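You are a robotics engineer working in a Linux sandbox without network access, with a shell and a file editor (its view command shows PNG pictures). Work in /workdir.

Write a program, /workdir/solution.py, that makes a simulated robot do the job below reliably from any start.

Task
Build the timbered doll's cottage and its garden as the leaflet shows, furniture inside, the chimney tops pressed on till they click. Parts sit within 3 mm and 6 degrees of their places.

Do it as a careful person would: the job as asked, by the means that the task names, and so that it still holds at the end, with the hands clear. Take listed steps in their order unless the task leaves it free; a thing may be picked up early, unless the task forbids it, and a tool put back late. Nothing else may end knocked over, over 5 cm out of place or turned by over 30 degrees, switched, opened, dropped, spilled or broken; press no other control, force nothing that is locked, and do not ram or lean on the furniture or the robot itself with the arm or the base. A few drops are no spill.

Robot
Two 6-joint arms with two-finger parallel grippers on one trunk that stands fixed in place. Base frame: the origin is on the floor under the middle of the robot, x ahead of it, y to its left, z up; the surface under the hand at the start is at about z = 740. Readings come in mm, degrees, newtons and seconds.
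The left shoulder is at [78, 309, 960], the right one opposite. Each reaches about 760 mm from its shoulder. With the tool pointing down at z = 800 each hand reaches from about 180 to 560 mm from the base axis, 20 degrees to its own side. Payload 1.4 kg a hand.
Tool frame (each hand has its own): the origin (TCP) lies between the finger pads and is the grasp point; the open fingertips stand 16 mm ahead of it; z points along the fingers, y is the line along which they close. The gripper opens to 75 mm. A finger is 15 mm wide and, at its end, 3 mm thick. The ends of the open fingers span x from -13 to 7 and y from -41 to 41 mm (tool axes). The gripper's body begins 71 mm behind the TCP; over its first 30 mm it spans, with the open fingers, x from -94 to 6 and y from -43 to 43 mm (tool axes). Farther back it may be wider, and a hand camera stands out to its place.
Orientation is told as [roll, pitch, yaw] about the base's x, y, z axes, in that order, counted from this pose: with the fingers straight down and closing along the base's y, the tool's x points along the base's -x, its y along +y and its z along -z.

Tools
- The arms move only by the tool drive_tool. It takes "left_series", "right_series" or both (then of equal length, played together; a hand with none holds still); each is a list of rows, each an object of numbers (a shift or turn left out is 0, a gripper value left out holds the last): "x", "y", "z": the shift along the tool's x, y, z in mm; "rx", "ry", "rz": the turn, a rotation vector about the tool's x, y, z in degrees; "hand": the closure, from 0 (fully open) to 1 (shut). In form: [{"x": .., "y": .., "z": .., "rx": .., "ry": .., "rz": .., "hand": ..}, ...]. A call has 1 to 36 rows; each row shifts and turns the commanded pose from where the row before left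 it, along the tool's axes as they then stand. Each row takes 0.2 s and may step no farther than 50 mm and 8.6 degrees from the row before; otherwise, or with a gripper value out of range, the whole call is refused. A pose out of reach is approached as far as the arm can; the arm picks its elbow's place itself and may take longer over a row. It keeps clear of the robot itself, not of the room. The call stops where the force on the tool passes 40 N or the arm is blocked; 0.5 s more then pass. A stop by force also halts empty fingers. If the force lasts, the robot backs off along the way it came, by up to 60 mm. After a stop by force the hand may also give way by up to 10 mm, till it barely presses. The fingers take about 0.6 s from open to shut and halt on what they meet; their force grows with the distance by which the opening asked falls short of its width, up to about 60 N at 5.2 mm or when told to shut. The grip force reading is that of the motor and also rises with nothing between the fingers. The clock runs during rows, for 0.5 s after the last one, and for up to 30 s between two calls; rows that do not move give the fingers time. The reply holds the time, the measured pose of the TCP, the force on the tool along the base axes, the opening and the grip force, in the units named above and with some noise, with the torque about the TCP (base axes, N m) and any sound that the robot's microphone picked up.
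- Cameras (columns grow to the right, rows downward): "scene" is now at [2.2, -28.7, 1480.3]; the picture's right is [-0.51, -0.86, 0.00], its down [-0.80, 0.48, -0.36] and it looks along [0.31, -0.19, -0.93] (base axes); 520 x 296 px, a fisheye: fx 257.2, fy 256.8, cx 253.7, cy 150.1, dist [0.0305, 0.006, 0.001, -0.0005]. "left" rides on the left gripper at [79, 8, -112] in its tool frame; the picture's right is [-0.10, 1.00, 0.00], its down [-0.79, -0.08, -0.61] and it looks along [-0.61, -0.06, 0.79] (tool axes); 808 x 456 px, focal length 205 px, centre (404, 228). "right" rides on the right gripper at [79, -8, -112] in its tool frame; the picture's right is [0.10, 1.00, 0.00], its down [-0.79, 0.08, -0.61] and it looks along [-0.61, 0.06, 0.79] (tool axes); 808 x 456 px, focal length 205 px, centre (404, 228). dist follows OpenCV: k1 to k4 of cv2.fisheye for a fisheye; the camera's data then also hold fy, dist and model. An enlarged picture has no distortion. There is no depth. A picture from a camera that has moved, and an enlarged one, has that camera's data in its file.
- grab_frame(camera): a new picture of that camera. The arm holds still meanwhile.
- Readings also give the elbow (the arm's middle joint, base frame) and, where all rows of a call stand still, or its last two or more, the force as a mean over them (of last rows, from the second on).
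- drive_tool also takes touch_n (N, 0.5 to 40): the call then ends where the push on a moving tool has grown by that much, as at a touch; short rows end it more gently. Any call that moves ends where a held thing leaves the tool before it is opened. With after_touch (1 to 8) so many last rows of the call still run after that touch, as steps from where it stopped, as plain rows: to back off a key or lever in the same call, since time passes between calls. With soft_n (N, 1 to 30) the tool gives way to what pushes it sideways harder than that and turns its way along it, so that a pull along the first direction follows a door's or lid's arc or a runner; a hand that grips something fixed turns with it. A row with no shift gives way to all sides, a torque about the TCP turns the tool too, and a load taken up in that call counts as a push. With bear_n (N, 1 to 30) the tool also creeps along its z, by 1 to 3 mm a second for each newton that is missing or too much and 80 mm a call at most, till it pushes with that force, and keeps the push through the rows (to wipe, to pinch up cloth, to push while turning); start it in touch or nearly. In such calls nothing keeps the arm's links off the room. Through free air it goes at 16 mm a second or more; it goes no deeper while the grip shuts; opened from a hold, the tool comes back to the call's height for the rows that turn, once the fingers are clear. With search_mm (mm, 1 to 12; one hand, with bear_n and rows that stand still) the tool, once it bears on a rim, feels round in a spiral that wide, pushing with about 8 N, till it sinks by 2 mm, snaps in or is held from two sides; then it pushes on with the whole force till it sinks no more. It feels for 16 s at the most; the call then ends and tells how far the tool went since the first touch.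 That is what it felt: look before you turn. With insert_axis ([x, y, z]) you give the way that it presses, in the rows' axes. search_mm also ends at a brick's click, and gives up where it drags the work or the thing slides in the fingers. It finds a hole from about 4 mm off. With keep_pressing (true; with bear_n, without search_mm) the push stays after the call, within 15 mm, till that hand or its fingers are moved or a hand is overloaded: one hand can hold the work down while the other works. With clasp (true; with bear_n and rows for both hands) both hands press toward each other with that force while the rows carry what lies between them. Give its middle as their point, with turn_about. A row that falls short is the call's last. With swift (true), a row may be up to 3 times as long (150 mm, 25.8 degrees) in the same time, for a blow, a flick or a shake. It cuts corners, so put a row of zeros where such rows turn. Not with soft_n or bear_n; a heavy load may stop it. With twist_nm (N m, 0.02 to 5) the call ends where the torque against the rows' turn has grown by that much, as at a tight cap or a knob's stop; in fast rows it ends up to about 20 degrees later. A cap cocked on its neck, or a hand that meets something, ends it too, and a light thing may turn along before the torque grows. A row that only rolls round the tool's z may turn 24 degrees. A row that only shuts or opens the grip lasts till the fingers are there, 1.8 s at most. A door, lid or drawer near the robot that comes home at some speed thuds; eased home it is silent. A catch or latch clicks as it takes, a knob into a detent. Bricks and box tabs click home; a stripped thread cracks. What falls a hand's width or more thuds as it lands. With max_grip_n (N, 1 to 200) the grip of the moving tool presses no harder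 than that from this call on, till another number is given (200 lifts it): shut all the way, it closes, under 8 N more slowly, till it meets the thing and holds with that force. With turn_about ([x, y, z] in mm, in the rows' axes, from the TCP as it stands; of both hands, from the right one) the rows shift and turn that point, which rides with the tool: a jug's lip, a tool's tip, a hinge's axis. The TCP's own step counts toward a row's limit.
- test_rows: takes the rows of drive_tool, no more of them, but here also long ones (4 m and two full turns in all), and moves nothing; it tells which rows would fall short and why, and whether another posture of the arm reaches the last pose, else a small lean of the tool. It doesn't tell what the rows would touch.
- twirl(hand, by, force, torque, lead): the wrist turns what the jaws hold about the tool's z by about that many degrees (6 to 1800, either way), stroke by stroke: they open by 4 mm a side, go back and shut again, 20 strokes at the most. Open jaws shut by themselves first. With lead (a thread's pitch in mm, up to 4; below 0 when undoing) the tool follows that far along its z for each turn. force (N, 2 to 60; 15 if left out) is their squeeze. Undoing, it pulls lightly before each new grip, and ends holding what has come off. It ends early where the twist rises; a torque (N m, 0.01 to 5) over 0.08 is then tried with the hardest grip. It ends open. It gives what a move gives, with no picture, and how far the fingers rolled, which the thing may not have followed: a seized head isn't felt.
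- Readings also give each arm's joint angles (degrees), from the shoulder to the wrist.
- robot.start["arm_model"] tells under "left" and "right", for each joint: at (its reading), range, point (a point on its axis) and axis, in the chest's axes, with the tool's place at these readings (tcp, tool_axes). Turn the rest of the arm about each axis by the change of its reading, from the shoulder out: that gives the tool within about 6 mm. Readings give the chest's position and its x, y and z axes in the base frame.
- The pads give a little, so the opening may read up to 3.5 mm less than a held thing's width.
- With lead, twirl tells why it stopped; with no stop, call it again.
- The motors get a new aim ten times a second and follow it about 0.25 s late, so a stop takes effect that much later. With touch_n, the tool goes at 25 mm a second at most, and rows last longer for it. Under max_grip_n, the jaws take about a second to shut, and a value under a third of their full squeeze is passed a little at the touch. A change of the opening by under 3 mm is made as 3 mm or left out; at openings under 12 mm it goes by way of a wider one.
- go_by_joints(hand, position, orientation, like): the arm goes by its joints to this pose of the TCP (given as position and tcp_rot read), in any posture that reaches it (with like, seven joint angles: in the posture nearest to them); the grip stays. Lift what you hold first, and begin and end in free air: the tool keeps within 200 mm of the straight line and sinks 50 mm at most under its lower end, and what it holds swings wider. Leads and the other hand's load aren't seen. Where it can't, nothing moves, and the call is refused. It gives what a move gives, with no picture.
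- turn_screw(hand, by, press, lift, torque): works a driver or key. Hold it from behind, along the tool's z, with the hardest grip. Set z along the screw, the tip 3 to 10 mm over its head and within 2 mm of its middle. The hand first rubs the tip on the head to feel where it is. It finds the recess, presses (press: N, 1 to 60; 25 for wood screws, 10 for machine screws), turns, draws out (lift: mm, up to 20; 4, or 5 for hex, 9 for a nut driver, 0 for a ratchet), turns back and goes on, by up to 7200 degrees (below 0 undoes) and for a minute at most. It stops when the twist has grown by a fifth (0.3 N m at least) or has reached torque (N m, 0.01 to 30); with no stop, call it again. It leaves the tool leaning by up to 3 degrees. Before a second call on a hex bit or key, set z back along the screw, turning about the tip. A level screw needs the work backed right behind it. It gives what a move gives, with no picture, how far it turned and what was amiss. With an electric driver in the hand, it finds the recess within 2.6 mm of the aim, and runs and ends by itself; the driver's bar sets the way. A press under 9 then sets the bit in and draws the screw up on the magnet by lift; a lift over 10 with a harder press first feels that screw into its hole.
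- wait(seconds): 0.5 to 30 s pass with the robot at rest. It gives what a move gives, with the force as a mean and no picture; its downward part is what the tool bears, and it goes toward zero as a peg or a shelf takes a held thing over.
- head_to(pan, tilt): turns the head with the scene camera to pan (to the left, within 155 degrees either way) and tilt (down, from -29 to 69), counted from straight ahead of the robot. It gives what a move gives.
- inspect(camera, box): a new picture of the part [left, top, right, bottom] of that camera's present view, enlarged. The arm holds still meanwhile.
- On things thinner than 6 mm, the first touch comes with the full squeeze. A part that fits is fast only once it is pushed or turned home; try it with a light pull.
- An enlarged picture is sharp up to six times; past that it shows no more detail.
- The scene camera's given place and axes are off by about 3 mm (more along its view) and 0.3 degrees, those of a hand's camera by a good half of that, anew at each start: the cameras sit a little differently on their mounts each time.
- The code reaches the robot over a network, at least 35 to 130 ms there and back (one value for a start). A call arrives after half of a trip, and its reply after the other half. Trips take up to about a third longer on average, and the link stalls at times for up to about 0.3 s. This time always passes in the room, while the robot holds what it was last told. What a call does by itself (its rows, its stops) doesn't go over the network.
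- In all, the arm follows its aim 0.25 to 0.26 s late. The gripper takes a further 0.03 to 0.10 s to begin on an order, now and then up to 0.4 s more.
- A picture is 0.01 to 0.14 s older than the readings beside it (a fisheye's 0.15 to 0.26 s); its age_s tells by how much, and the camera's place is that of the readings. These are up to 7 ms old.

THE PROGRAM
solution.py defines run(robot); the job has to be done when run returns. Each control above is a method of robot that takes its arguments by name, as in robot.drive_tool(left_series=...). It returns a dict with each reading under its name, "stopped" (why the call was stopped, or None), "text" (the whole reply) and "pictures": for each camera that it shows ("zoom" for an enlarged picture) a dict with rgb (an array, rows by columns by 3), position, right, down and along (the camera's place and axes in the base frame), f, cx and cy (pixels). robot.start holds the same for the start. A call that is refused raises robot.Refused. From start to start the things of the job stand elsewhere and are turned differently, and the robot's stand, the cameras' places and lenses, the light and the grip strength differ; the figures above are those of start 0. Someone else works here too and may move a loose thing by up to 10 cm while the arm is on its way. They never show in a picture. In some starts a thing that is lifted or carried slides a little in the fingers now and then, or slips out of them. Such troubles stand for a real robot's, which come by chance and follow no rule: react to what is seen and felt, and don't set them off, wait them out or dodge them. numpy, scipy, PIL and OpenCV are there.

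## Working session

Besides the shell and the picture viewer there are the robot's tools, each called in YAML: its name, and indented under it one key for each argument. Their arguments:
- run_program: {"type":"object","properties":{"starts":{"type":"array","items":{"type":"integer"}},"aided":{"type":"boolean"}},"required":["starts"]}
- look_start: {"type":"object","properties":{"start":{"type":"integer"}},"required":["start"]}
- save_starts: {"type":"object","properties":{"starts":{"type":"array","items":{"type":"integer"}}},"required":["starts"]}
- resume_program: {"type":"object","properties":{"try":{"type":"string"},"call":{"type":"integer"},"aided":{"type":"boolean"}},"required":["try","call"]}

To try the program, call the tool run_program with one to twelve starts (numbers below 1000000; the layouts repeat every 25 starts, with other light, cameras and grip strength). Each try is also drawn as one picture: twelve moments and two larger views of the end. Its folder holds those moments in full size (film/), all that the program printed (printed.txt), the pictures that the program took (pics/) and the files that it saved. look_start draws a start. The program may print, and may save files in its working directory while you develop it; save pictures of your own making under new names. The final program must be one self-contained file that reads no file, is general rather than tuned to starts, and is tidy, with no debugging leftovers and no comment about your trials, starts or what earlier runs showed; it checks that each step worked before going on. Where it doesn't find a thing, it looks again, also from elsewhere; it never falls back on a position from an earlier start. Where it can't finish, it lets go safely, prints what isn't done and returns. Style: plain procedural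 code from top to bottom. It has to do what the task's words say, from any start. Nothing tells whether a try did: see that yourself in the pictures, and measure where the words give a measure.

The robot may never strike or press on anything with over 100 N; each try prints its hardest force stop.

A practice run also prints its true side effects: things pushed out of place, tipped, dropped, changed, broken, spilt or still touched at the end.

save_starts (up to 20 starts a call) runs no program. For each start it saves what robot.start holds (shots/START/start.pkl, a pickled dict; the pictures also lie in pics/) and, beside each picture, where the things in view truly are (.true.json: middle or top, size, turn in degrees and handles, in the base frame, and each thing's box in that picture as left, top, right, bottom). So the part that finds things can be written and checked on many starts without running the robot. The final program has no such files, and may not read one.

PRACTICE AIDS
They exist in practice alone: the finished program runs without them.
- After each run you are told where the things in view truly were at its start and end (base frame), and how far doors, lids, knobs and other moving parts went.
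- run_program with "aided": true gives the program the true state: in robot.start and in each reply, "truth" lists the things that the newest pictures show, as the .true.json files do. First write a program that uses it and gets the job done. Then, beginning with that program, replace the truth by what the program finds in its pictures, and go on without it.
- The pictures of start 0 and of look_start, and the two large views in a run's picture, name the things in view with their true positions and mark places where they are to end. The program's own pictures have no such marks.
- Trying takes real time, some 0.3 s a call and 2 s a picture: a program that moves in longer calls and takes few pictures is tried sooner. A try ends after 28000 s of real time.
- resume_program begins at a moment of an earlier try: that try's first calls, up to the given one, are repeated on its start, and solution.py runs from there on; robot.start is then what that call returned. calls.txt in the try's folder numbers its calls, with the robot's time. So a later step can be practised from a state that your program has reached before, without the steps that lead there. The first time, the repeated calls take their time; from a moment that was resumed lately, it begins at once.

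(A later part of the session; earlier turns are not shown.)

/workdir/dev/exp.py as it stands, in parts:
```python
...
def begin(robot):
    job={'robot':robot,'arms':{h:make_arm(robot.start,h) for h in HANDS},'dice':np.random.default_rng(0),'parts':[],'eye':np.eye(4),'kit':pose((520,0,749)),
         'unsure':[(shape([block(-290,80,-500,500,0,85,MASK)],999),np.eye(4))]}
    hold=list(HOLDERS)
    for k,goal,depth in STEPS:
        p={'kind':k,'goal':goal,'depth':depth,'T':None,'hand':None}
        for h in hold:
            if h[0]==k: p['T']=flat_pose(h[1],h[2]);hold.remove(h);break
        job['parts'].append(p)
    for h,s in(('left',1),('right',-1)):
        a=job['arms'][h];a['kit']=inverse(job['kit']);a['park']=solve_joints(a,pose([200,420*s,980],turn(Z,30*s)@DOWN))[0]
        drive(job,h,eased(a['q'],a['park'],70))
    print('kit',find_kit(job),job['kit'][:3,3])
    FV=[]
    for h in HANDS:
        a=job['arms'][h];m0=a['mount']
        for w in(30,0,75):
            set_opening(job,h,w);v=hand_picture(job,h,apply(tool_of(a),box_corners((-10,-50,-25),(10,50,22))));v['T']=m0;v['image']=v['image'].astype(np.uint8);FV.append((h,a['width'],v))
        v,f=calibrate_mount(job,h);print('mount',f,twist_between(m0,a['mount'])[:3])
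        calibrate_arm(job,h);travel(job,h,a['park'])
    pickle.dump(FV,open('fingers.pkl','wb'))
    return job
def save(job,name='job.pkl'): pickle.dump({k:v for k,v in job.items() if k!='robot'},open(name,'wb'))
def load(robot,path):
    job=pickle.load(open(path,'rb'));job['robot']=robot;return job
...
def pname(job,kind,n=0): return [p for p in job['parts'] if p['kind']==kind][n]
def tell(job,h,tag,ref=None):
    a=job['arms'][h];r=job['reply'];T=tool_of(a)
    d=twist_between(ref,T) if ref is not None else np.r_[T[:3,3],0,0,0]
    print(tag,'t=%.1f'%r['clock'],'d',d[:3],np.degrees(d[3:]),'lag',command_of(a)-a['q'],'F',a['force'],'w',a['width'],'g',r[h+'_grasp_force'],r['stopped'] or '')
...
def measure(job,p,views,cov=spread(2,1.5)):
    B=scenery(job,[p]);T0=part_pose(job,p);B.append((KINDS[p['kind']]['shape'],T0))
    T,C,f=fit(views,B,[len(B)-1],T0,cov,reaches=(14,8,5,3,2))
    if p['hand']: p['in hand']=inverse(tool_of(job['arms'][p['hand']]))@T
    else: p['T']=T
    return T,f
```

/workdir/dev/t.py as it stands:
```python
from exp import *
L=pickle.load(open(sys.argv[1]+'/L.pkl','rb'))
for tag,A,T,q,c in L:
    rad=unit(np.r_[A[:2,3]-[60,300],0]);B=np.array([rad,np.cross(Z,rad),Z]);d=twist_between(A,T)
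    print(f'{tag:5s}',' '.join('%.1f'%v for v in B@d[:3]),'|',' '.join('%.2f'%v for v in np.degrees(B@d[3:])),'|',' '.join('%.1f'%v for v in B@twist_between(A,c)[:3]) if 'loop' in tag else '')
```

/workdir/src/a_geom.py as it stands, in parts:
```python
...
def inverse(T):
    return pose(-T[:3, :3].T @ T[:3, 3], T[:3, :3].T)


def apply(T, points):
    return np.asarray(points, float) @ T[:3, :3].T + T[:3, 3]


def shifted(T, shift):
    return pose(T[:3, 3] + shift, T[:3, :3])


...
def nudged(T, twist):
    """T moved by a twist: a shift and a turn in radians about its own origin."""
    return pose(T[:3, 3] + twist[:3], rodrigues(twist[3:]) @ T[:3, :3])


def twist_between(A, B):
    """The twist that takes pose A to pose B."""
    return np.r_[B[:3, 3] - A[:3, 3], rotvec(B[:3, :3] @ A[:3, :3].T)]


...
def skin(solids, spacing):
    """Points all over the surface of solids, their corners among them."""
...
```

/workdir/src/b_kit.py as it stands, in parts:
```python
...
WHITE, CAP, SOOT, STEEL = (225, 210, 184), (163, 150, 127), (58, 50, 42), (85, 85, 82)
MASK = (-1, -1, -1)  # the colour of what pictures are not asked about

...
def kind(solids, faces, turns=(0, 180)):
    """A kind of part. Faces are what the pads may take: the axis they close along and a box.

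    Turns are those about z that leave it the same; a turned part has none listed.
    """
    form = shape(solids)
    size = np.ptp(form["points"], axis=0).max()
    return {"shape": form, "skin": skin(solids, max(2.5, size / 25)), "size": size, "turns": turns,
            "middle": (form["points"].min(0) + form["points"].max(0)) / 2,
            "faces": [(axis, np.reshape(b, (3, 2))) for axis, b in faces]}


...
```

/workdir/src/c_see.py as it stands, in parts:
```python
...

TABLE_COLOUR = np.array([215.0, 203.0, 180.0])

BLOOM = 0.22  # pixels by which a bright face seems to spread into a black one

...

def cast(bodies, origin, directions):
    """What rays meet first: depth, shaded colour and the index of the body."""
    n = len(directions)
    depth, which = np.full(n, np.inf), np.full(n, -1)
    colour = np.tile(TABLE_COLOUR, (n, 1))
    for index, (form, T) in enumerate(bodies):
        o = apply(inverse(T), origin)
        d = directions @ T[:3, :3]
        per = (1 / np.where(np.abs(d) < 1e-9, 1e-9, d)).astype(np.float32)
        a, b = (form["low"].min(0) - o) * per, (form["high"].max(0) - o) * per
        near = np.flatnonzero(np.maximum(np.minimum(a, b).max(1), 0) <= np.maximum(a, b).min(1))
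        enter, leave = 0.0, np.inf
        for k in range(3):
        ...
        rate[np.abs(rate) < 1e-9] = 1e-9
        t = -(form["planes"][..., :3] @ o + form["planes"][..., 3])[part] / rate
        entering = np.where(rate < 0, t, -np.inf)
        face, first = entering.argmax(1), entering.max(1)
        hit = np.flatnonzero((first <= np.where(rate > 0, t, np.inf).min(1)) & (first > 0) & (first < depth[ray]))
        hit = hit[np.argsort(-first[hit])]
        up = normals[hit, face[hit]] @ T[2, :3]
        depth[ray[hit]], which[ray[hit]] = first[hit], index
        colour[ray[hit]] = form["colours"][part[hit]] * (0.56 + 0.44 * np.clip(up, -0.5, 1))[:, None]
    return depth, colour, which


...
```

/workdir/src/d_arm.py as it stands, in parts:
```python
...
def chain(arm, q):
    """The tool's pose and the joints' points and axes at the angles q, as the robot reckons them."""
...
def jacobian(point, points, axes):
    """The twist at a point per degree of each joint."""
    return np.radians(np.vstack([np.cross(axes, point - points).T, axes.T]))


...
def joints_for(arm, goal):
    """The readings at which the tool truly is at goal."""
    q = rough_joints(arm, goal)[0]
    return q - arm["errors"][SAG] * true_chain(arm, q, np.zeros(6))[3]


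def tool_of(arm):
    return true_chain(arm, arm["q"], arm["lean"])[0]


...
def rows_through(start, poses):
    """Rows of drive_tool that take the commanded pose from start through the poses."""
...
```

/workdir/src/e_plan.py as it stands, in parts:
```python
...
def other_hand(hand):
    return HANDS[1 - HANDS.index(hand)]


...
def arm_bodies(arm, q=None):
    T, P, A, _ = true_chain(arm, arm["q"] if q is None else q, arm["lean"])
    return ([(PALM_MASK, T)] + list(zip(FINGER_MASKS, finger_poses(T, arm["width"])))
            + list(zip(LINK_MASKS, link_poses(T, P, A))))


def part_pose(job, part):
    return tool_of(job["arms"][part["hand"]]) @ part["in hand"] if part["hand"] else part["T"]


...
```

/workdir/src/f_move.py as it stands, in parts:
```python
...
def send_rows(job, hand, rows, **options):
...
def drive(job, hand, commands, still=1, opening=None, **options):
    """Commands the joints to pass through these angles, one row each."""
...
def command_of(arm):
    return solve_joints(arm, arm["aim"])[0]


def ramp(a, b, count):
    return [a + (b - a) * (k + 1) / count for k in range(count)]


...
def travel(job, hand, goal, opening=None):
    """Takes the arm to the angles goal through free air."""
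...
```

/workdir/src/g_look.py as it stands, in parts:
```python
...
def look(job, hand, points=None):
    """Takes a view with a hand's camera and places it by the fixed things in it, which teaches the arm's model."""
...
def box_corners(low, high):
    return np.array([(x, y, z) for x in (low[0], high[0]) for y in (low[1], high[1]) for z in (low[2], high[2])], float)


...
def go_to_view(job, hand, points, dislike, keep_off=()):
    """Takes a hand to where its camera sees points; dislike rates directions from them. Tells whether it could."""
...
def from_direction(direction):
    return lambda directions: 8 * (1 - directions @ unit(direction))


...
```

```bash
cd /workdir; python3 dev/t.py runs/018_start5
```

```text
farA  -1.4 1.2 1.3 | 0.03 0.35 0.19 | 
farA  -0.9 2.0 1.7 | 0.03 0.23 0.25 | 
farA  -1.1 1.8 1.9 | 0.03 0.27 0.23 | 
farA  -0.4 1.7 2.9 | 0.04 0.09 0.21 | 
farA  -0.8 1.7 2.8 | 0.01 0.18 0.23 | 
farB  -1.7 2.4 1.1 | 0.03 0.40 0.23 | 
farB  -0.7 1.5 2.9 | 0.03 0.14 0.19 | 
farB  -1.4 1.3 1.1 | -0.01 0.32 0.19 | 
farB  -1.8 1.5 0.1 | -0.01 0.46 0.22 | 
farB  -2.4 1.0 -1.5 | -0.01 0.60 0.17 | 
farC  -2.7 1.4 -1.1 | -0.00 0.67 0.22 | 
farC  -1.3 1.8 0.6 | 0.03 0.29 0.16 | 
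farC  -1.6 1.7 0.6 | 0.02 0.37 0.25 | 
farC  -1.6 1.7 0.6 | 0.02 0.37 0.25 | 
farC  -1.4 1.7 0.9 | 0.03 0.32 0.22 | 
farloop -1.5 1.6 1.7 | 0.00 0.32 0.21 | 0.0 0.0 0.0
farloop -0.1 1.2 0.4 | 0.05 0.01 0.16 | 1.5 -1.6 -1.7
farloop 1.1 0.6 3.0 | 0.08 -0.35 -0.07 | 1.6 -2.5 -2.0
farloop -0.0 0.1 -2.8 | 0.11 -0.04 -0.10 | 0.8 -2.9 -4.1
farloop 0.9 0.8 4.2 | 0.06 -0.29 -0.06 | 0.8 -3.0 -2.2
farloop -0.2 -0.1 -2.1 | 0.01 0.03 -0.07 | 0.2 -3.5 -5.1
farloop -0.2 -0.1 -0.3 | 0.01 0.03 -0.07 | 0.4 -3.5 -3.6
farloop -0.3 -0.1 0.8 | 0.01 0.04 -0.08 | 0.5 -3.4 -3.4
midA  1.5 2.0 8.5 | 0.25 -0.57 0.38 | 
midA  1.5 2.2 8.1 | 0.28 -0.57 0.35 | 
midA  1.1 2.1 7.6 | 0.20 -0.49 0.31 | 
midA  1.6 2.1 8.3 | 0.21 -0.54 0.32 | 
midA  0.8 2.0 7.2 | 0.17 -0.37 0.30 | 
midB  1.4 2.5 7.8 | 0.19 -0.44 0.35 | 
midB  1.0 2.7 7.6 | 0.18 -0.38 0.33 | 
midB  1.0 2.3 6.3 | 0.20 -0.45 0.33 | 
midB  1.1 2.4 6.4 | 0.21 -0.48 0.34 | 
midB  1.0 2.1 6.8 | 0.17 -0.42 0.30 | 
midC  1.1 2.2 6.4 | 0.19 -0.50 0.26 | 
midC  0.7 2.7 6.2 | 0.21 -0.38 0.33 | 
midC  0.6 2.6 6.2 | 0.20 -0.37 0.32 | 
midC  0.8 2.9 5.8 | 0.21 -0.35 0.34 | 
midC  0.4 2.9 6.0 | 0.21 -0.34 0.35 | 
midloop 1.1 2.9 7.3 | 0.22 -0.43 0.32 | 0.0 0.0 0.0
midloop 0.4 1.9 1.3 | 0.11 -0.12 0.09 | -1.1 -2.9 -7.3
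midloop 0.3 0.9 -0.9 | 0.12 -0.13 -0.03 | -1.4 -4.2 -8.2
midloop -0.6 0.2 -1.6 | 0.10 0.03 -0.08 | -1.6 -4.8 -7.5
midloop -0.0 0.3 0.6 | 0.10 -0.02 -0.07 | -1.2 -5.0 -6.4
midloop 0.9 0.3 1.0 | 0.09 -0.12 -0.03 | -1.2 -5.1 -6.8
midloop -0.5 -0.5 -0.9 | 0.04 0.13 -0.07 | -1.8 -5.3 -7.5
midloop -0.3 -0.5 0.0 | 0.05 0.11 -0.06 | -1.4 -5.0 -6.9
nearA 1.5 2.5 4.1 | 0.50 0.02 0.15 | 
nearA 1.4 2.6 4.3 | 0.51 0.03 0.17 | 
nearA 1.4 2.5 4.0 | 0.48 0.03 0.16 | 
nearA 1.2 2.5 3.6 | 0.48 0.04 0.17 | 
nearA 0.9 2.5 4.2 | 0.49 0.10 0.18 | 
nearB 1.5 2.7 5.5 | 0.55 -0.25 0.11 | 
nearB 1.7 2.9 5.8 | 0.56 -0.35 0.12 | 
nearB 1.8 3.2 5.5 | 0.56 -0.28 0.12 | 
nearB 1.4 3.3 5.6 | 0.55 -0.30 0.15 | 
nearB 1.9 3.5 5.5 | 0.55 -0.31 0.11 | 
nearC 1.4 3.6 5.1 | 0.55 -0.22 0.11 | 
nearC 1.2 3.8 5.1 | 0.52 -0.20 0.12 | 
nearC 1.2 3.8 4.9 | 0.52 -0.20 0.12 | 
nearC 1.1 3.8 4.7 | 0.52 -0.19 0.11 | 
nearC 0.4 3.8 4.6 | 0.50 -0.02 0.13 | 
nearloop 1.0 3.8 5.1 | 0.51 -0.18 0.11 | 0.0 0.0 0.0
nearloop -0.4 1.1 -0.1 | 0.03 -0.25 0.02 | -1.0 -3.8 -5.1
nearloop 1.2 0.6 1.5 | 0.07 -0.42 0.03 | -0.8 -4.5 -5.1
nearloop 0.1 0.1 -0.2 | -0.03 0.04 0.00 | -1.6 -4.9 -6.1
nearloop -0.2 -0.1 0.1 | -0.06 0.10 0.01 | -1.7 -5.0 -6.0
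nearloop 0.5 -0.0 0.5 | -0.06 0.01 0.05 | -1.5 -5.0 -6.0
nearloop 0.1 -0.0 -0.2 | -0.06 0.06 0.05 | -1.8 -4.9 -6.4
nearloop -0.1 0.0 -0.2 | -0.05 0.12 0.07 | -1.9 -4.9 -6.3
```

```bash
cd /workdir
cat >> dev/exp.py <<'EOF'
def cart(job,h,poses,still=1,opening=None,**kw):
    a=job['arms'][h];rows=rows_through(a['aim'],poses)+[{'x':0.} for _ in range(still)]
    if opening is not None: rows[0]['hand']=1-opening/75
    if len(poses): a['aim']=poses[-1]
    return send_rows(job,h,rows,**kw)
def reck(a,T): return chain(a,joints_for(a,T))[0]
def settle0(job,h,goal,n=6,tol=.5):
    a=job['arms'][h];A=reck(a,goal);b=a.get('b',np.zeros(6))
    for i in range(n):
        cart(job,h,[shifted(nudged(A,b),z*Z) for z in (15,11,7,3,0)])
        e=twist_between(tool_of(a),goal);b=b+e*(1 if i==0 else .7)
        if np.linalg.norm(e[:2])<tol and abs(e[2])<2: break
    a['b']=b;return i
EOF
cat > solution.py <<'EOF'
import sys; sys.path.insert(0,'/workdir/dev')
from exp import *
def run(robot):
    job=load(robot,'/workdir/runs/013_start5/job.pkl');V=pickle.load(open('/workdir/runs/013_start5/V.pkl','rb'))
    p=pname(job,'window',0);h=p['hand'];a=job['arms'][h];o2=other_hand(h)
    measure(job,p,V[3:5]);G=p['option']['place'];E=shifted(G,58*Z);L=[]
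    def st(tag,ref=E):
        T=part_pose(job,p);d=twist_between(ref,T);r=job['reply']
        print(tag,r['clock'],'d',d[:3],np.degrees(d[3:]),'lag',command_of(a)-a['q'],'F',np.array(r.get(h+'_mean force',a['force'])),r['stopped'] or '')
        L.append((tag,a['q'].copy(),command_of(a),r))
    def extra(r): print('    ',[l for l in r['text'].split('\n') if not l.startswith(('left_','right_','chest','head','clock','left joints','right joints'))])
    for off in [(2.5,0),(0,-2.5),(-2.5,2)]:
        settle0(job,h,shifted(E,np.r_[off,5])@inverse(p['in hand']));st(f'hover{off}')
        down=(-Z@a['aim'][:3,:3]).tolist()
        r=cart(job,h,[],still=2,bear_n=5,search_mm=5,insert_axis=down);st('  search');extra(r)
        a['aim']=chain(a,a['q'])[0]
        cart(job,h,[],still=2);st('  still')
        up=E[2,3]+20-part_pose(job,p)[2,3]
        cart(job,h,[shifted(a['aim'],Z*z) for z in np.linspace(0,up+5,8)[1:]]);st('  up')
    settle0(job,h,shifted(E,5*Z)@inverse(p['in hand']));st('hover')
    for z in (-6,-20,-40,-58):
        z0=part_pose(job,p)[2,3]-E[2,3]
        cart(job,h,[shifted(nudged(reck(a,shifted(E,k*Z)@inverse(p['in hand'])),a['b']),0) for k in np.linspace(z0,z,5)[1:]]);st(f'in{z}')
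    A=a['aim']
    for k in range(1,7): cart(job,h,[shifted(A,-Z*(k*6-3)),shifted(A,-Z*k*6)],still=3);st(f'press{k*6}',G)
    cart(job,h,[chain(a,a['q'])[0]],still=3);st('relax',G)
    cart(job,h,[],opening=12);st('open',G)
    p['T']=G;p['hand']=None;a['held']=None;T0=tool_of(a)
    for k in range(1,4): cart(job,h,[shifted(a['aim'],Z*4),shifted(a['aim'],Z*8)]);tell(job,h,'up',T0)
    pickle.dump(L,open('L.pkl','wb'));save(job)
EOF
```

```text
(no output)
```

resume_program:
  try: "013_start5"
  call: 82

```text
start 5: the program ran to its end; ended at 274 s after 46 calls; force stops 0; side effects: none; picture: runs/019_start5/film.png
truly, at the start (base frame, mm): long wall panel middle [478.0, 152.0, 778.0], turned -90.0 degrees; red door panel middle [426.0, 240.0, 778.0], turned -90.0 degrees; side wall panel middle [374.0, 120.0, 778.0], turned -90.0 degrees; window panel middle [374.0, 240.0, 778.0], turned -90.0 degrees; side wall panel middle [426.0, 120.0, 778.0], turned -90.0 degrees; window panel middle [322.0, 102.0, 778.0], turned -90.0 degrees; brick fireplace middle [425.0, 192.0, 772.0], turned -99.0 degrees; stair flight middle [463.0, 276.0, 773.0], turned -37.0 degrees; loft floor middle [233.0, 110.0, 763.0], turned 76.0 degrees; gable panel middle [318.0, -295.0, 774.0], turned -90.0 degrees; gable panel middle [370.0, -295.0, 774.0], turned -90.0 degrees; attic cot middle [387.0, -447.0, 757.0], turned 106.0 degrees; slate roof middle [450.0, -330.0, 788.0], turned -90.0 degrees; chimney stack middle [271.0, -416.0, 764.0], turned -54.0 degrees; picket fence middle [288.0, -25.0, 763.0], turned -90.0 degrees; picket fence middle [288.0, -135.0, 763.0], turned -90.0 degrees
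truly, at the end (base frame, mm): side wall panel middle [374.0, 120.0, 778.0], turned -90.0 degrees; window panel middle [404.0, -125.0, 792.0], turned -90.0 degrees; side wall panel middle [426.0, 120.0, 778.0], turned -90.0 degrees; window panel middle [322.0, 102.0, 778.0], turned -90.0 degrees; loft floor middle [233.0, 110.0, 763.0], turned 76.0 degrees; gable panel middle [318.0, -295.0, 774.0], turned -90.0 degrees; gable panel middle [370.0, -295.0, 774.0], turned -90.0 degrees; slate roof middle [450.0, -330.0, 788.0], turned -90.0 degrees; chimney stack middle [271.0, -416.0, 764.0], turned -54.0 degrees; picket fence middle [288.0, -25.0, 763.0], turned -90.0 degrees; picket fence middle [288.0, -135.0, 763.0], turned -90.0 degrees; tiny apple tree middle [280.0, -334.0, 760.0], turned 8.0 degrees; rain butt middle [262.0, -261.0, 761.0], turned -99.0 degrees; chimney top middle [173.0, -63.0, 746.0], turned 168.0 degrees; chimney top middle [267.0, -291.0, 755.0], turned 117.0 degrees; cottage base middle [416.0, -80.0, 787.0], turned -90.0 degrees
[-0.34 -0.12  5.55] stopped in row 2 (left hand): it sank and bears again, or is held from two sides; the commanded pose is now the measured one
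     ['the left tool went since the first touch: [4.2, 0.0, -29.5]', 'stopped in row 2 (left hand): it sank and bears again, or is held from two sides; the commanded pose is now the measured one']
  still 242.4 d [  1.38  -2.28 -29.64] [-4.91 -0.07 -1.02] lag [-0.05  0.    0.02 -0.01 -0.05  0.01] F [-1.03  0.32  0.  ] 
  up 244.6 d [-0.16 -0.48 11.19] [-4.02  0.72 -1.01] lag [-0.01 -1.25 -0.59  0.47 -0.08  0.11] F [-0.7  1.  -2.5] 
hover 251.8 d [-0.52  0.05  3.93] [0.17 0.07 0.01] lag [ 0.1   0.4   0.51 -0.44 -0.06  0.09] F [ 0.5 -1.3  0.8] 
in-6 253.4 d [-0.63 -0.17 -5.71] [ 0.11  0.01 -0.04] lag [ 0.03  0.45  0.57 -0.59 -0.11  0.08] F [ 1.2 -0.4  1.1] 
in-20 255.1 d [ -0.25  -0.28 -19.45] [ 0.15  0.04 -0.04] lag [ 0.06  0.35  0.83 -0.81 -0.1   0.11] F [ 1.  -1.3  1.6] 
in-40 256.7 d [  0.2   -0.73 -28.92] [-0.14 -0.21 -0.03] lag [ 0.08  1.33  1.37 -1.94 -0.09  0.11] F [ 2.9 -2.2  7.6] 
in-58 258.3 d [ -0.93  -1.55 -38.52] [-0.58 -0.02 -0.01] lag [ 0.23  2.35  1.32 -2.65  0.41 -0.06] F [-0.5  1.   6.3] 
press6 259.9 d [-0.76 -1.37 16.02] [-0.67 -0.11  0.02] lag [ 0.25  2.76  1.12 -2.74  0.4  -0.06] F [-0.71  2.54  7.39] 
press12 261.5 d [-1.09 -1.99 12.89] [-0.78  0.05 -0.05] lag [ 0.32  2.93  1.47 -3.27  0.61 -0.07] F [-2.26  4.07  8.13] 
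press18 263.1 d [-0.82 -1.94  9.09] [-0.82  0.14 -0.02] lag [ 0.39  3.1   1.66 -3.67  0.71 -0.08] F [-2.08  3.95  9.11] 
press24 264.7 d [-1.09 -2.2   2.87] [-0.85  0.23 -0.07] lag [ 0.38  3.13  1.55 -3.63  0.8  -0.07] F [-1.11  4.2   9.16] 
press30 266.4 d [-0.98 -1.99 -2.95] [-0.8   0.3  -0.03] lag [ 0.4   3.18  1.52 -3.73  0.82 -0.09] F [-3.18  5.48 10.56] 
press36 268.0 d [-0.86 -2.31 -3.4 ] [-0.9   0.31 -0.05] lag [ 0.42  3.69  1.84 -4.5   0.9  -0.08] F [-1.03  4.31 13.54] 
relax 269.4 d [-0.33 -2.24 -0.99] [-1.19  0.44 -0.01] lag [ 0.18  0.24  0.05 -0.19  0.33  0.01] F [0.01 0.83 2.43] 
open 270.7 d [-0.25 -2.13 -1.07] [-1.14  0.39  0.01] lag [ 0.16  0.24  0.04 -0.19  0.22  0.  ] F [ 0.76 -0.36  1.08] 
up t=271.9 d [-0.65  0.93  0.06] [0.19 0.16 0.01] lag [ 0.17 -0.25 -0.84  0.91  0.21  0.01] F [-2.1  1.2  0.1] w 12.2 g 0.0 
up t=273.1 d [-1.78  2.32  2.4 ] [0.64 0.52 0.04] lag [ 0.17 -0.68 -1.28  1.12  0.13  0.  ] F [-1.2  1.3 -1.3] w 12.2 g 0.0 
up t=274.3 d [-2.24  2.61  7.55] [0.94 0.79 0.02] lag [ 0.16 -1.07 -1.1   0.92  0.13  0.03] F [-0.2  1.1 -0.8] w 12.2 g 0.2
```

```bash
cd /workdir; head -17 runs/019_start5/printed.txt
```

```text
hover(2.5, 0) 170.1 d [3.01 0.13 4.78] [ 0.04 -0.05 -0.05] lag [ 0.31  0.14  0.7  -0.98 -0.36  0.18] F [ 1.4 -1.   1.7] 
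  search 180.2 d [  9.11  -7.2  -58.54] [-0.65 -0.23  0.04] lag [-0.01 -0.01  0.01 -0.   -0.   -0.01] F [-0.19  0.62  4.03] stopped in row 2 (left hand): it sank and bears again, or is held from two sides; the commanded pose is now the measured one
     ['the left tool went since the first touch: [5.9, -6.2, -57.9]', 'stopped in row 2 (left hand): it sank and bears again, or is held from two sides; the commanded pose is now the measured one']
  still 181.2 d [  9.2   -7.2  -58.54] [-0.65 -0.23  0.05] lag [ 0.   -0.01  0.02  0.   -0.   -0.  ] F [-0.04  0.11  0.34] 
  up 183.4 d [ 9.46 -7.29 18.36] [-0.33 -0.16  0.09] lag [ 0.02 -0.33 -0.84  0.75 -0.23  0.06] F [-2.6  2.  -1.6] 
hover(0, -2.5) 194.3 d [-0.6  -3.04  4.76] [-0.08  0.02 -0.11] lag [-0.07 -0.43 -0.04 -0.08  0.36  0.13] F [ 3.7 -2.5  0.8] 
  search 207.9 d [ 4.25 -8.5  -1.47] [-3.97 -4.22  0.86] lag [-0.01 -0.01  0.01 -0.   -0.   -0.01] F [0.92 0.28 5.96] stopped in row 2 (left hand): it sank and bears again, or is held from two sides; the commanded pose is now the measured one
     ['the left tool went since the first touch: [1.2, -1.7, -6.0]', 'stopped in row 2 (left hand): it sank and bears again, or is held from two sides; the commanded pose is now the measured one']
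  still 209.0 d [ 4.54 -8.41 -1.37] [-3.98 -4.24  0.88] lag [ 0.02 -0.01  0.03  0.   -0.    0.  ] F [-0.18  0.32  0.82] 
  up 211.2 d [ 3.12 -6.51 15.18] [-3.31 -3.67  0.92] lag [ 0.05 -0.74 -0.68  0.41 -0.02  0.01] F [ 0.2  0.7 -1.2] 
hover(-2.5, 2) 222.2 d [-2.87  1.77  2.21] [ 0.09  0.23 -0.1 ] lag [-0.28 -1.17  0.85 -0.7  -0.32  0.03] F [ 2.7 -3.9  0.6] 
  search 241.4 d [  1.3   -2.29 -29.74] [-4.93 -0.03 -1.01] lag [-0.   -0.01  0.01 -0.   -0.   -0.01] F [-0.34 -0.12  5.55] stopped in row 2 (left hand): it sank and bears again, or is held from two sides; the commanded pose is now the measured one
     ['the left tool went since the first touch: [4.2, 0.0, -29.5]', 'stopped in row 2 (left hand): it sank and bears again, or is held from two sides; the commanded pose is now the measured one']
  still 242.4 d [  1.38  -2.28 -29.64] [-4.91 -0.07 -1.02] lag [-0.05  0.    0.02 -0.01 -0.05  0.01] F [-1.03  0.32  0.  ] 
  up 244.6 d [-0.16 -0.48 11.19] [-4.02  0.72 -1.01] lag [-0.01 -1.25 -0.59  0.47 -0.08  0.11] F [-0.7  1.  -2.5] 
hover 251.8 d [-0.52  0.05  3.93] [0.17 0.07 0.01] lag [ 0.1   0.4   0.51 -0.44 -0.06  0.09] F [ 0.5 -1.3  0.8] 
in-6 253.4 d [-0.63 -0.17 -5.71] [ 0.11  0.01 -0.04] lag [ 0.03  0.45  0.57 -0.59 -0.11  0.08] F [ 1.2 -0.4  1.1] 
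```

```bash
cd /workdir; cat > solution.py <<'EOF'
import sys; sys.path.insert(0,'/workdir/dev')
from exp import *
def run(robot):
    job=load(robot,'/workdir/runs/013_start5/job.pkl');V=pickle.load(open('/workdir/runs/013_start5/V.pkl','rb'))
    p=pname(job,'window',0);h=p['hand'];a=job['arms'][h];o2=other_hand(h)
    measure(job,p,V[3:5]);G=p['option']['place'];E=shifted(G,58*Z);L=[]
    def st(tag,ref=E):
        T=part_pose(job,p);d=twist_between(ref,T);r=job['reply']
        print(tag,'d',d[:3],np.degrees(d[3:]),'lag',command_of(a)-a['q'],'F',np.array(r.get(h+'_mean force',a['force'])),r[h+'_moment'],r['stopped'] or '')
        L.append((tag,a['q'].copy(),command_of(a),r))
    settle0(job,h,shifted(E,5*Z)@inverse(p['in hand']));st('hover')
    for z in (-6,-20,-40,-58):
        z0=part_pose(job,p)[2,3]-E[2,3]
        cart(job,h,[shifted(nudged(reck(a,shifted(E,k*Z)@inverse(p['in hand'])),a['b']),0) for k in np.linspace(z0,z,5)[1:]]);st(f'in{z}')
    q0=a['q'].copy();T,P,A=chain(a,q0);J=jacobian(T[:3,3],P,A)*180/np.pi;K=np.array([80,80,80,20,10,10.])
    c0=command_of(a)
    for F in (4,8,12,16,20,25):
        c=c0+np.degrees(J[:3].T@[0,0,-F/1000]/K);drive(job,h,ramp(command_of(a),c,3),still=3);st(f'press{F}',G)
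    drive(job,h,ramp(command_of(a),c0,4),still=3);st('back',G)
    for F in ((6,0,-8),(-6,0,-8),(0,6,-8),(0,-6,-8)):
        c=c0+np.degrees(J[:3].T@np.array(F)/1000/K);drive(job,h,ramp(command_of(a),c,3),still=3);st(f'press{F}',G)
    drive(job,h,ramp(command_of(a),c0,4),still=3);st('back',G)
    pts=apply(G,KINDS['window']['shape']['points']);V=[look(job,o2,pts),look(job,h,pts)]
    T0=part_pose(job,p);T,f=measure(job,p,V);print(f,twist_between(T0,T),twist_between(G,T))
    pickle.dump(L,open('L.pkl','wb'));save(job)
EOF
```

```text
(no output)
```

resume_program:
  try: "013_start5"
  call: 82

```text
start 5: the program ran to its end; ended at 196 s after 22 calls; force stops 0; side effects: cottage window a is still touched; picture: runs/020_start5/film.png
truly, at the start (base frame, mm): long wall panel middle [478.0, 152.0, 778.0], turned -90.0 degrees; red door panel middle [426.0, 240.0, 778.0], turned -90.0 degrees; side wall panel middle [374.0, 120.0, 778.0], turned -90.0 degrees; window panel middle [374.0, 240.0, 778.0], turned -90.0 degrees; side wall panel middle [426.0, 120.0, 778.0], turned -90.0 degrees; window panel middle [322.0, 102.0, 778.0], turned -90.0 degrees; brick fireplace middle [425.0, 192.0, 772.0], turned -99.0 degrees; stair flight middle [463.0, 276.0, 773.0], turned -37.0 degrees; loft floor middle [233.0, 110.0, 763.0], turned 76.0 degrees; gable panel middle [318.0, -295.0, 774.0], turned -90.0 degrees; gable panel middle [370.0, -295.0, 774.0], turned -90.0 degrees; attic cot middle [387.0, -447.0, 757.0], turned 106.0 degrees; slate roof middle [450.0, -330.0, 788.0], turned -90.0 degrees; chimney stack middle [271.0, -416.0, 764.0], turned -54.0 degrees; picket fence middle [288.0, -25.0, 763.0], turned -90.0 degrees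; picket fence middle [288.0, -135.0, 763.0], turned -90.0 degrees
truly, at the end (base frame, mm): side wall panel middle [374.0, 120.0, 778.0], turned -90.0 degrees; window panel middle [404.0, -125.0, 793.0], turned -90.0 degrees; side wall panel middle [426.0, 120.0, 778.0], turned -90.0 degrees; window panel middle [322.0, 102.0, 778.0], turned -90.0 degrees; loft floor middle [233.0, 110.0, 763.0], turned 76.0 degrees; gable panel middle [318.0, -295.0, 774.0], turned -90.0 degrees; gable panel middle [370.0, -295.0, 774.0], turned -90.0 degrees; slate roof middle [450.0, -330.0, 788.0], turned -90.0 degrees; chimney stack middle [271.0, -416.0, 764.0], turned -54.0 degrees; picket fence middle [288.0, -25.0, 763.0], turned -90.0 degrees; picket fence middle [288.0, -135.0, 763.0], turned -90.0 degrees; tiny apple tree middle [280.0, -333.0, 760.0], turned 8.0 degrees; rain butt middle [262.0, -261.0, 761.0], turned -99.0 degrees; chimney top middle [173.0, -63.0, 746.0], turned 168.0 degrees; chimney top middle [267.0, -291.0, 755.0], turned 117.0 degrees; cottage base middle [416.0, -80.0, 787.0], turned -90.0 degrees
hover d [ 0.08 -0.46  5.28] [-0.01 -0.05 -0.01] lag [ 0.28 -0.21  0.81 -0.83 -0.16 -0.4 ] F [ 2.7 -2.   1.1] [0.05, 0.06, 0.03] 
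in-6 d [-0.8   0.94 -1.02] [0.06 0.   0.01] lag [ 0.28  0.26  1.13 -1.58 -0.19 -0.39] F [ 2.9 -2.3  3.8] [0.08, 0.03, 0.01] 
in-20 d [  0.19  -0.06 -12.16] [-0.33 -0.53  0.01] lag [ 0.24  0.99  0.3  -0.84 -0.39 -0.39] F [ 2.9 -2.3  2. ] [0.01, 0.03, 0.02] 
in-40 d [  0.63  -0.03 -30.97] [-0.38 -0.61 -0.  ] lag [ 0.27  1.2   0.16 -0.84 -0.4  -0.34] F [-0.1  0.7  1.4] [0.09, 0.06, 0.06] 
in-58 d [  0.97  -0.08 -46.58] [-0.29 -0.57  0.03] lag [ 0.28  1.28  0.6  -1.44 -0.44 -0.34] F [-1.1  0.8  2.9] [0.1, 0.05, 0.1] 
press4 d [ 0.78  1.49 -1.64] [ 0.12 -0.44  0.02] lag [ 0.28  1.74  0.51  0.94  0.15 -0.26] F [-1.2   1.43  3.16] [-0.07, 0.02, 0.06] 
press8 d [ 0.88  2.03 -2.71] [ 0.26 -0.43  0.05] lag [ 0.29  3.12  1.4   1.72  0.82 -0.25] F [0.16 0.05 7.49] [0.04, 0.01, 0.05] 
press12 d [ 0.9   2.63 -3.92] [ 0.39 -0.41  0.1 ] lag [ 0.35  4.52  2.24  2.55  1.49 -0.27] F [ 1.3  -0.69 12.09] [0.05, 0.04, 0.09] 
press16 d [ 0.57  2.88 -4.92] [ 0.56 -0.47  0.08] lag [ 0.22  5.94  3.1   3.36  2.07 -0.27] F [-1.24  1.5  16.36] [0.09, 0.06, 0.07] 
press20 d [ 0.24  3.4  -6.2 ] [ 0.62 -0.45  0.11] lag [ 0.22  7.43  3.72  4.36  2.8  -0.3 ] F [-1.09  1.67 19.48] [0.08, -0.01, 0.04] 
press25 d [-1.13  5.68 -8.85] [ 1.03 -0.17  0.16] lag [ 0.24  9.17  4.59  5.18  3.66 -0.29] F [-2.66  2.38 23.6 ] [0.09, 0.0, 0.05] 
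back d [1.45 0.09 0.15] [-0.2  -0.68  0.03] lag [ 0.29  0.5  -0.63  0.49 -0.49 -0.33] F [-3.15  3.18 -0.39] [-0.02, -0.01, 0.08] 
press(6, 0, -8) d [ 4.36  2.8  -2.06] [ 0.29 -1.09  0.21] lag [-1.17  2.89  0.36 -0.59  4.85 -1.6 ] F [-2.96 -1.53  6.76] [-0.02, 0.26, 0.09] 
press(-6, 0, -8) d [-1.49 -0.18 -2.27] [ 0.02 -0.31 -0.16] lag [ 1.88  3.59  1.98  4.55 -3.38  1.05] F [4.54 0.92 8.56] [0.14, -0.06, 0.07] 
press(0, 6, -8) d [ 2.23  3.42 -3.11] [ 0.43 -0.63  0.24] lag [-0.83  3.55  2.08  4.7   3.98 -0.25] F [-0.64 -3.02  8.67] [-0.17, 0.02, 0.03] 
press(0, -6, -8) d [ 0.12 -0.9  -1.56] [-0.21 -0.55 -0.18] lag [ 1.58  2.89  0.26 -0.76 -2.29 -0.35] F [-0.97  5.03  6.07] [0.21, 0.07, 0.1] 
back d [ 0.89 -0.75  0.53] [-0.21 -0.67 -0.16] lag [ 0.33  0.43 -0.41  0.25 -0.47 -0.25] F [-3.43  3.82 -1.17] [-0.07, -0.01, 0.06] 
0.5392156862745098 [-0.59 -0.    0.96  0.   -0.01  0.  ] [ 0.55 -0.24  1.25  0.   -0.02 -0.  ]
```

```bash
cd /workdir
python3 - <<'EOF'
s=open('/workdir/src/c_see.py').read()
s=s.replace('''def cast(bodies, origin, directions):
    """What rays meet first: depth, shaded colour and the index of the body."""''','''def cast(bodies, origin, directions, shade=0.44):
    """What rays meet first: depth, colour and the index of the body."""''')
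s=s.replace("(0.56 + 0.44 * np.clip(up, -0.5, 1))","(1 - shade + shade * np.clip(up, -0.5, 1))")
open('/workdir/src/c_see.py','w').write(s)
s=open('/workdir/src/b_kit.py').read()
s=s.replace('''    return {"shape": form, "skin": skin(solids, max(2.5, size / 25)), "size": size, "turns": turns,
            "middle": (form["points"].min(0) + form["points"].max(0)) / 2,''','''    volumes = [ConvexHull(s["points"]).volume for s in solids]
    return {"shape": form, "skin": skin(solids, max(2.5, size / 25)), "size": size, "turns": turns,
            "middle": np.average([s["points"].mean(0) for s in solids], 0, volumes),''')
s=s.replace('''MASK = (-1, -1, -1)''','''TABLE = (215, 203, 180)
MASK = (-1, -1, -1)''')
open('/workdir/src/b_kit.py','w').write(s)
s=open('/workdir/src/c_see.py').read()
s=s.replace('''TABLE_COLOUR = np.array([215.0, 203.0, 180.0])

''','').replace("np.tile(TABLE_COLOUR, (n, 1))","np.tile(np.array(TABLE, float), (n, 1))")
open('/workdir/src/c_see.py','w').write(s)
EOF
cat > solution.py <<'EOF'
import sys; sys.path.insert(0,'/workdir/dev')
from exp import *
def run(robot):
    job=begin(robot);V=[]
    for h,ys in(('left',(390,200,0)),('right',(-390,-200))):
        for y in ys:
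            tile=box_corners((-290,y-115,0),(70,y+115,1))
            ok=go_to_view(job,h,box_corners((-200,y-80,0),(-20,y+80,1)),from_direction(Z),job['unsure'])
            w=look(job,h)
            for x0,x1 in((-295,-100),(-120,75)):
                v=look(job,h,box_corners((x0,y-110,0),(x1,y+110,20)));v['arms']=[b for a in job['arms'].values() for b in arm_bodies(a)]
                v['image']=v['image'].astype(np.uint8);v['tile']=(x0,x1,y);V.append(v)
            print(h,y,ok,w['found'],v['found'],v['T'][:3,3],v['f'])
        travel(job,h,job['arms'][h]['park'])
    pickle.dump(V,open('V.pkl','wb'));save(job)
EOF
sed -i 's/^            print(hand, round(view\["found"\], 2).*$//' src/g_look.py; sed -i "s/print('mount'.*$//; s/v,f=calibrate_mount(job,h);/calibrate_mount(job,h)/" dev/exp.py; grep -n "calibrate_mount" dev/exp.py
```

```text
21:        calibrate_mount(job,h)
```

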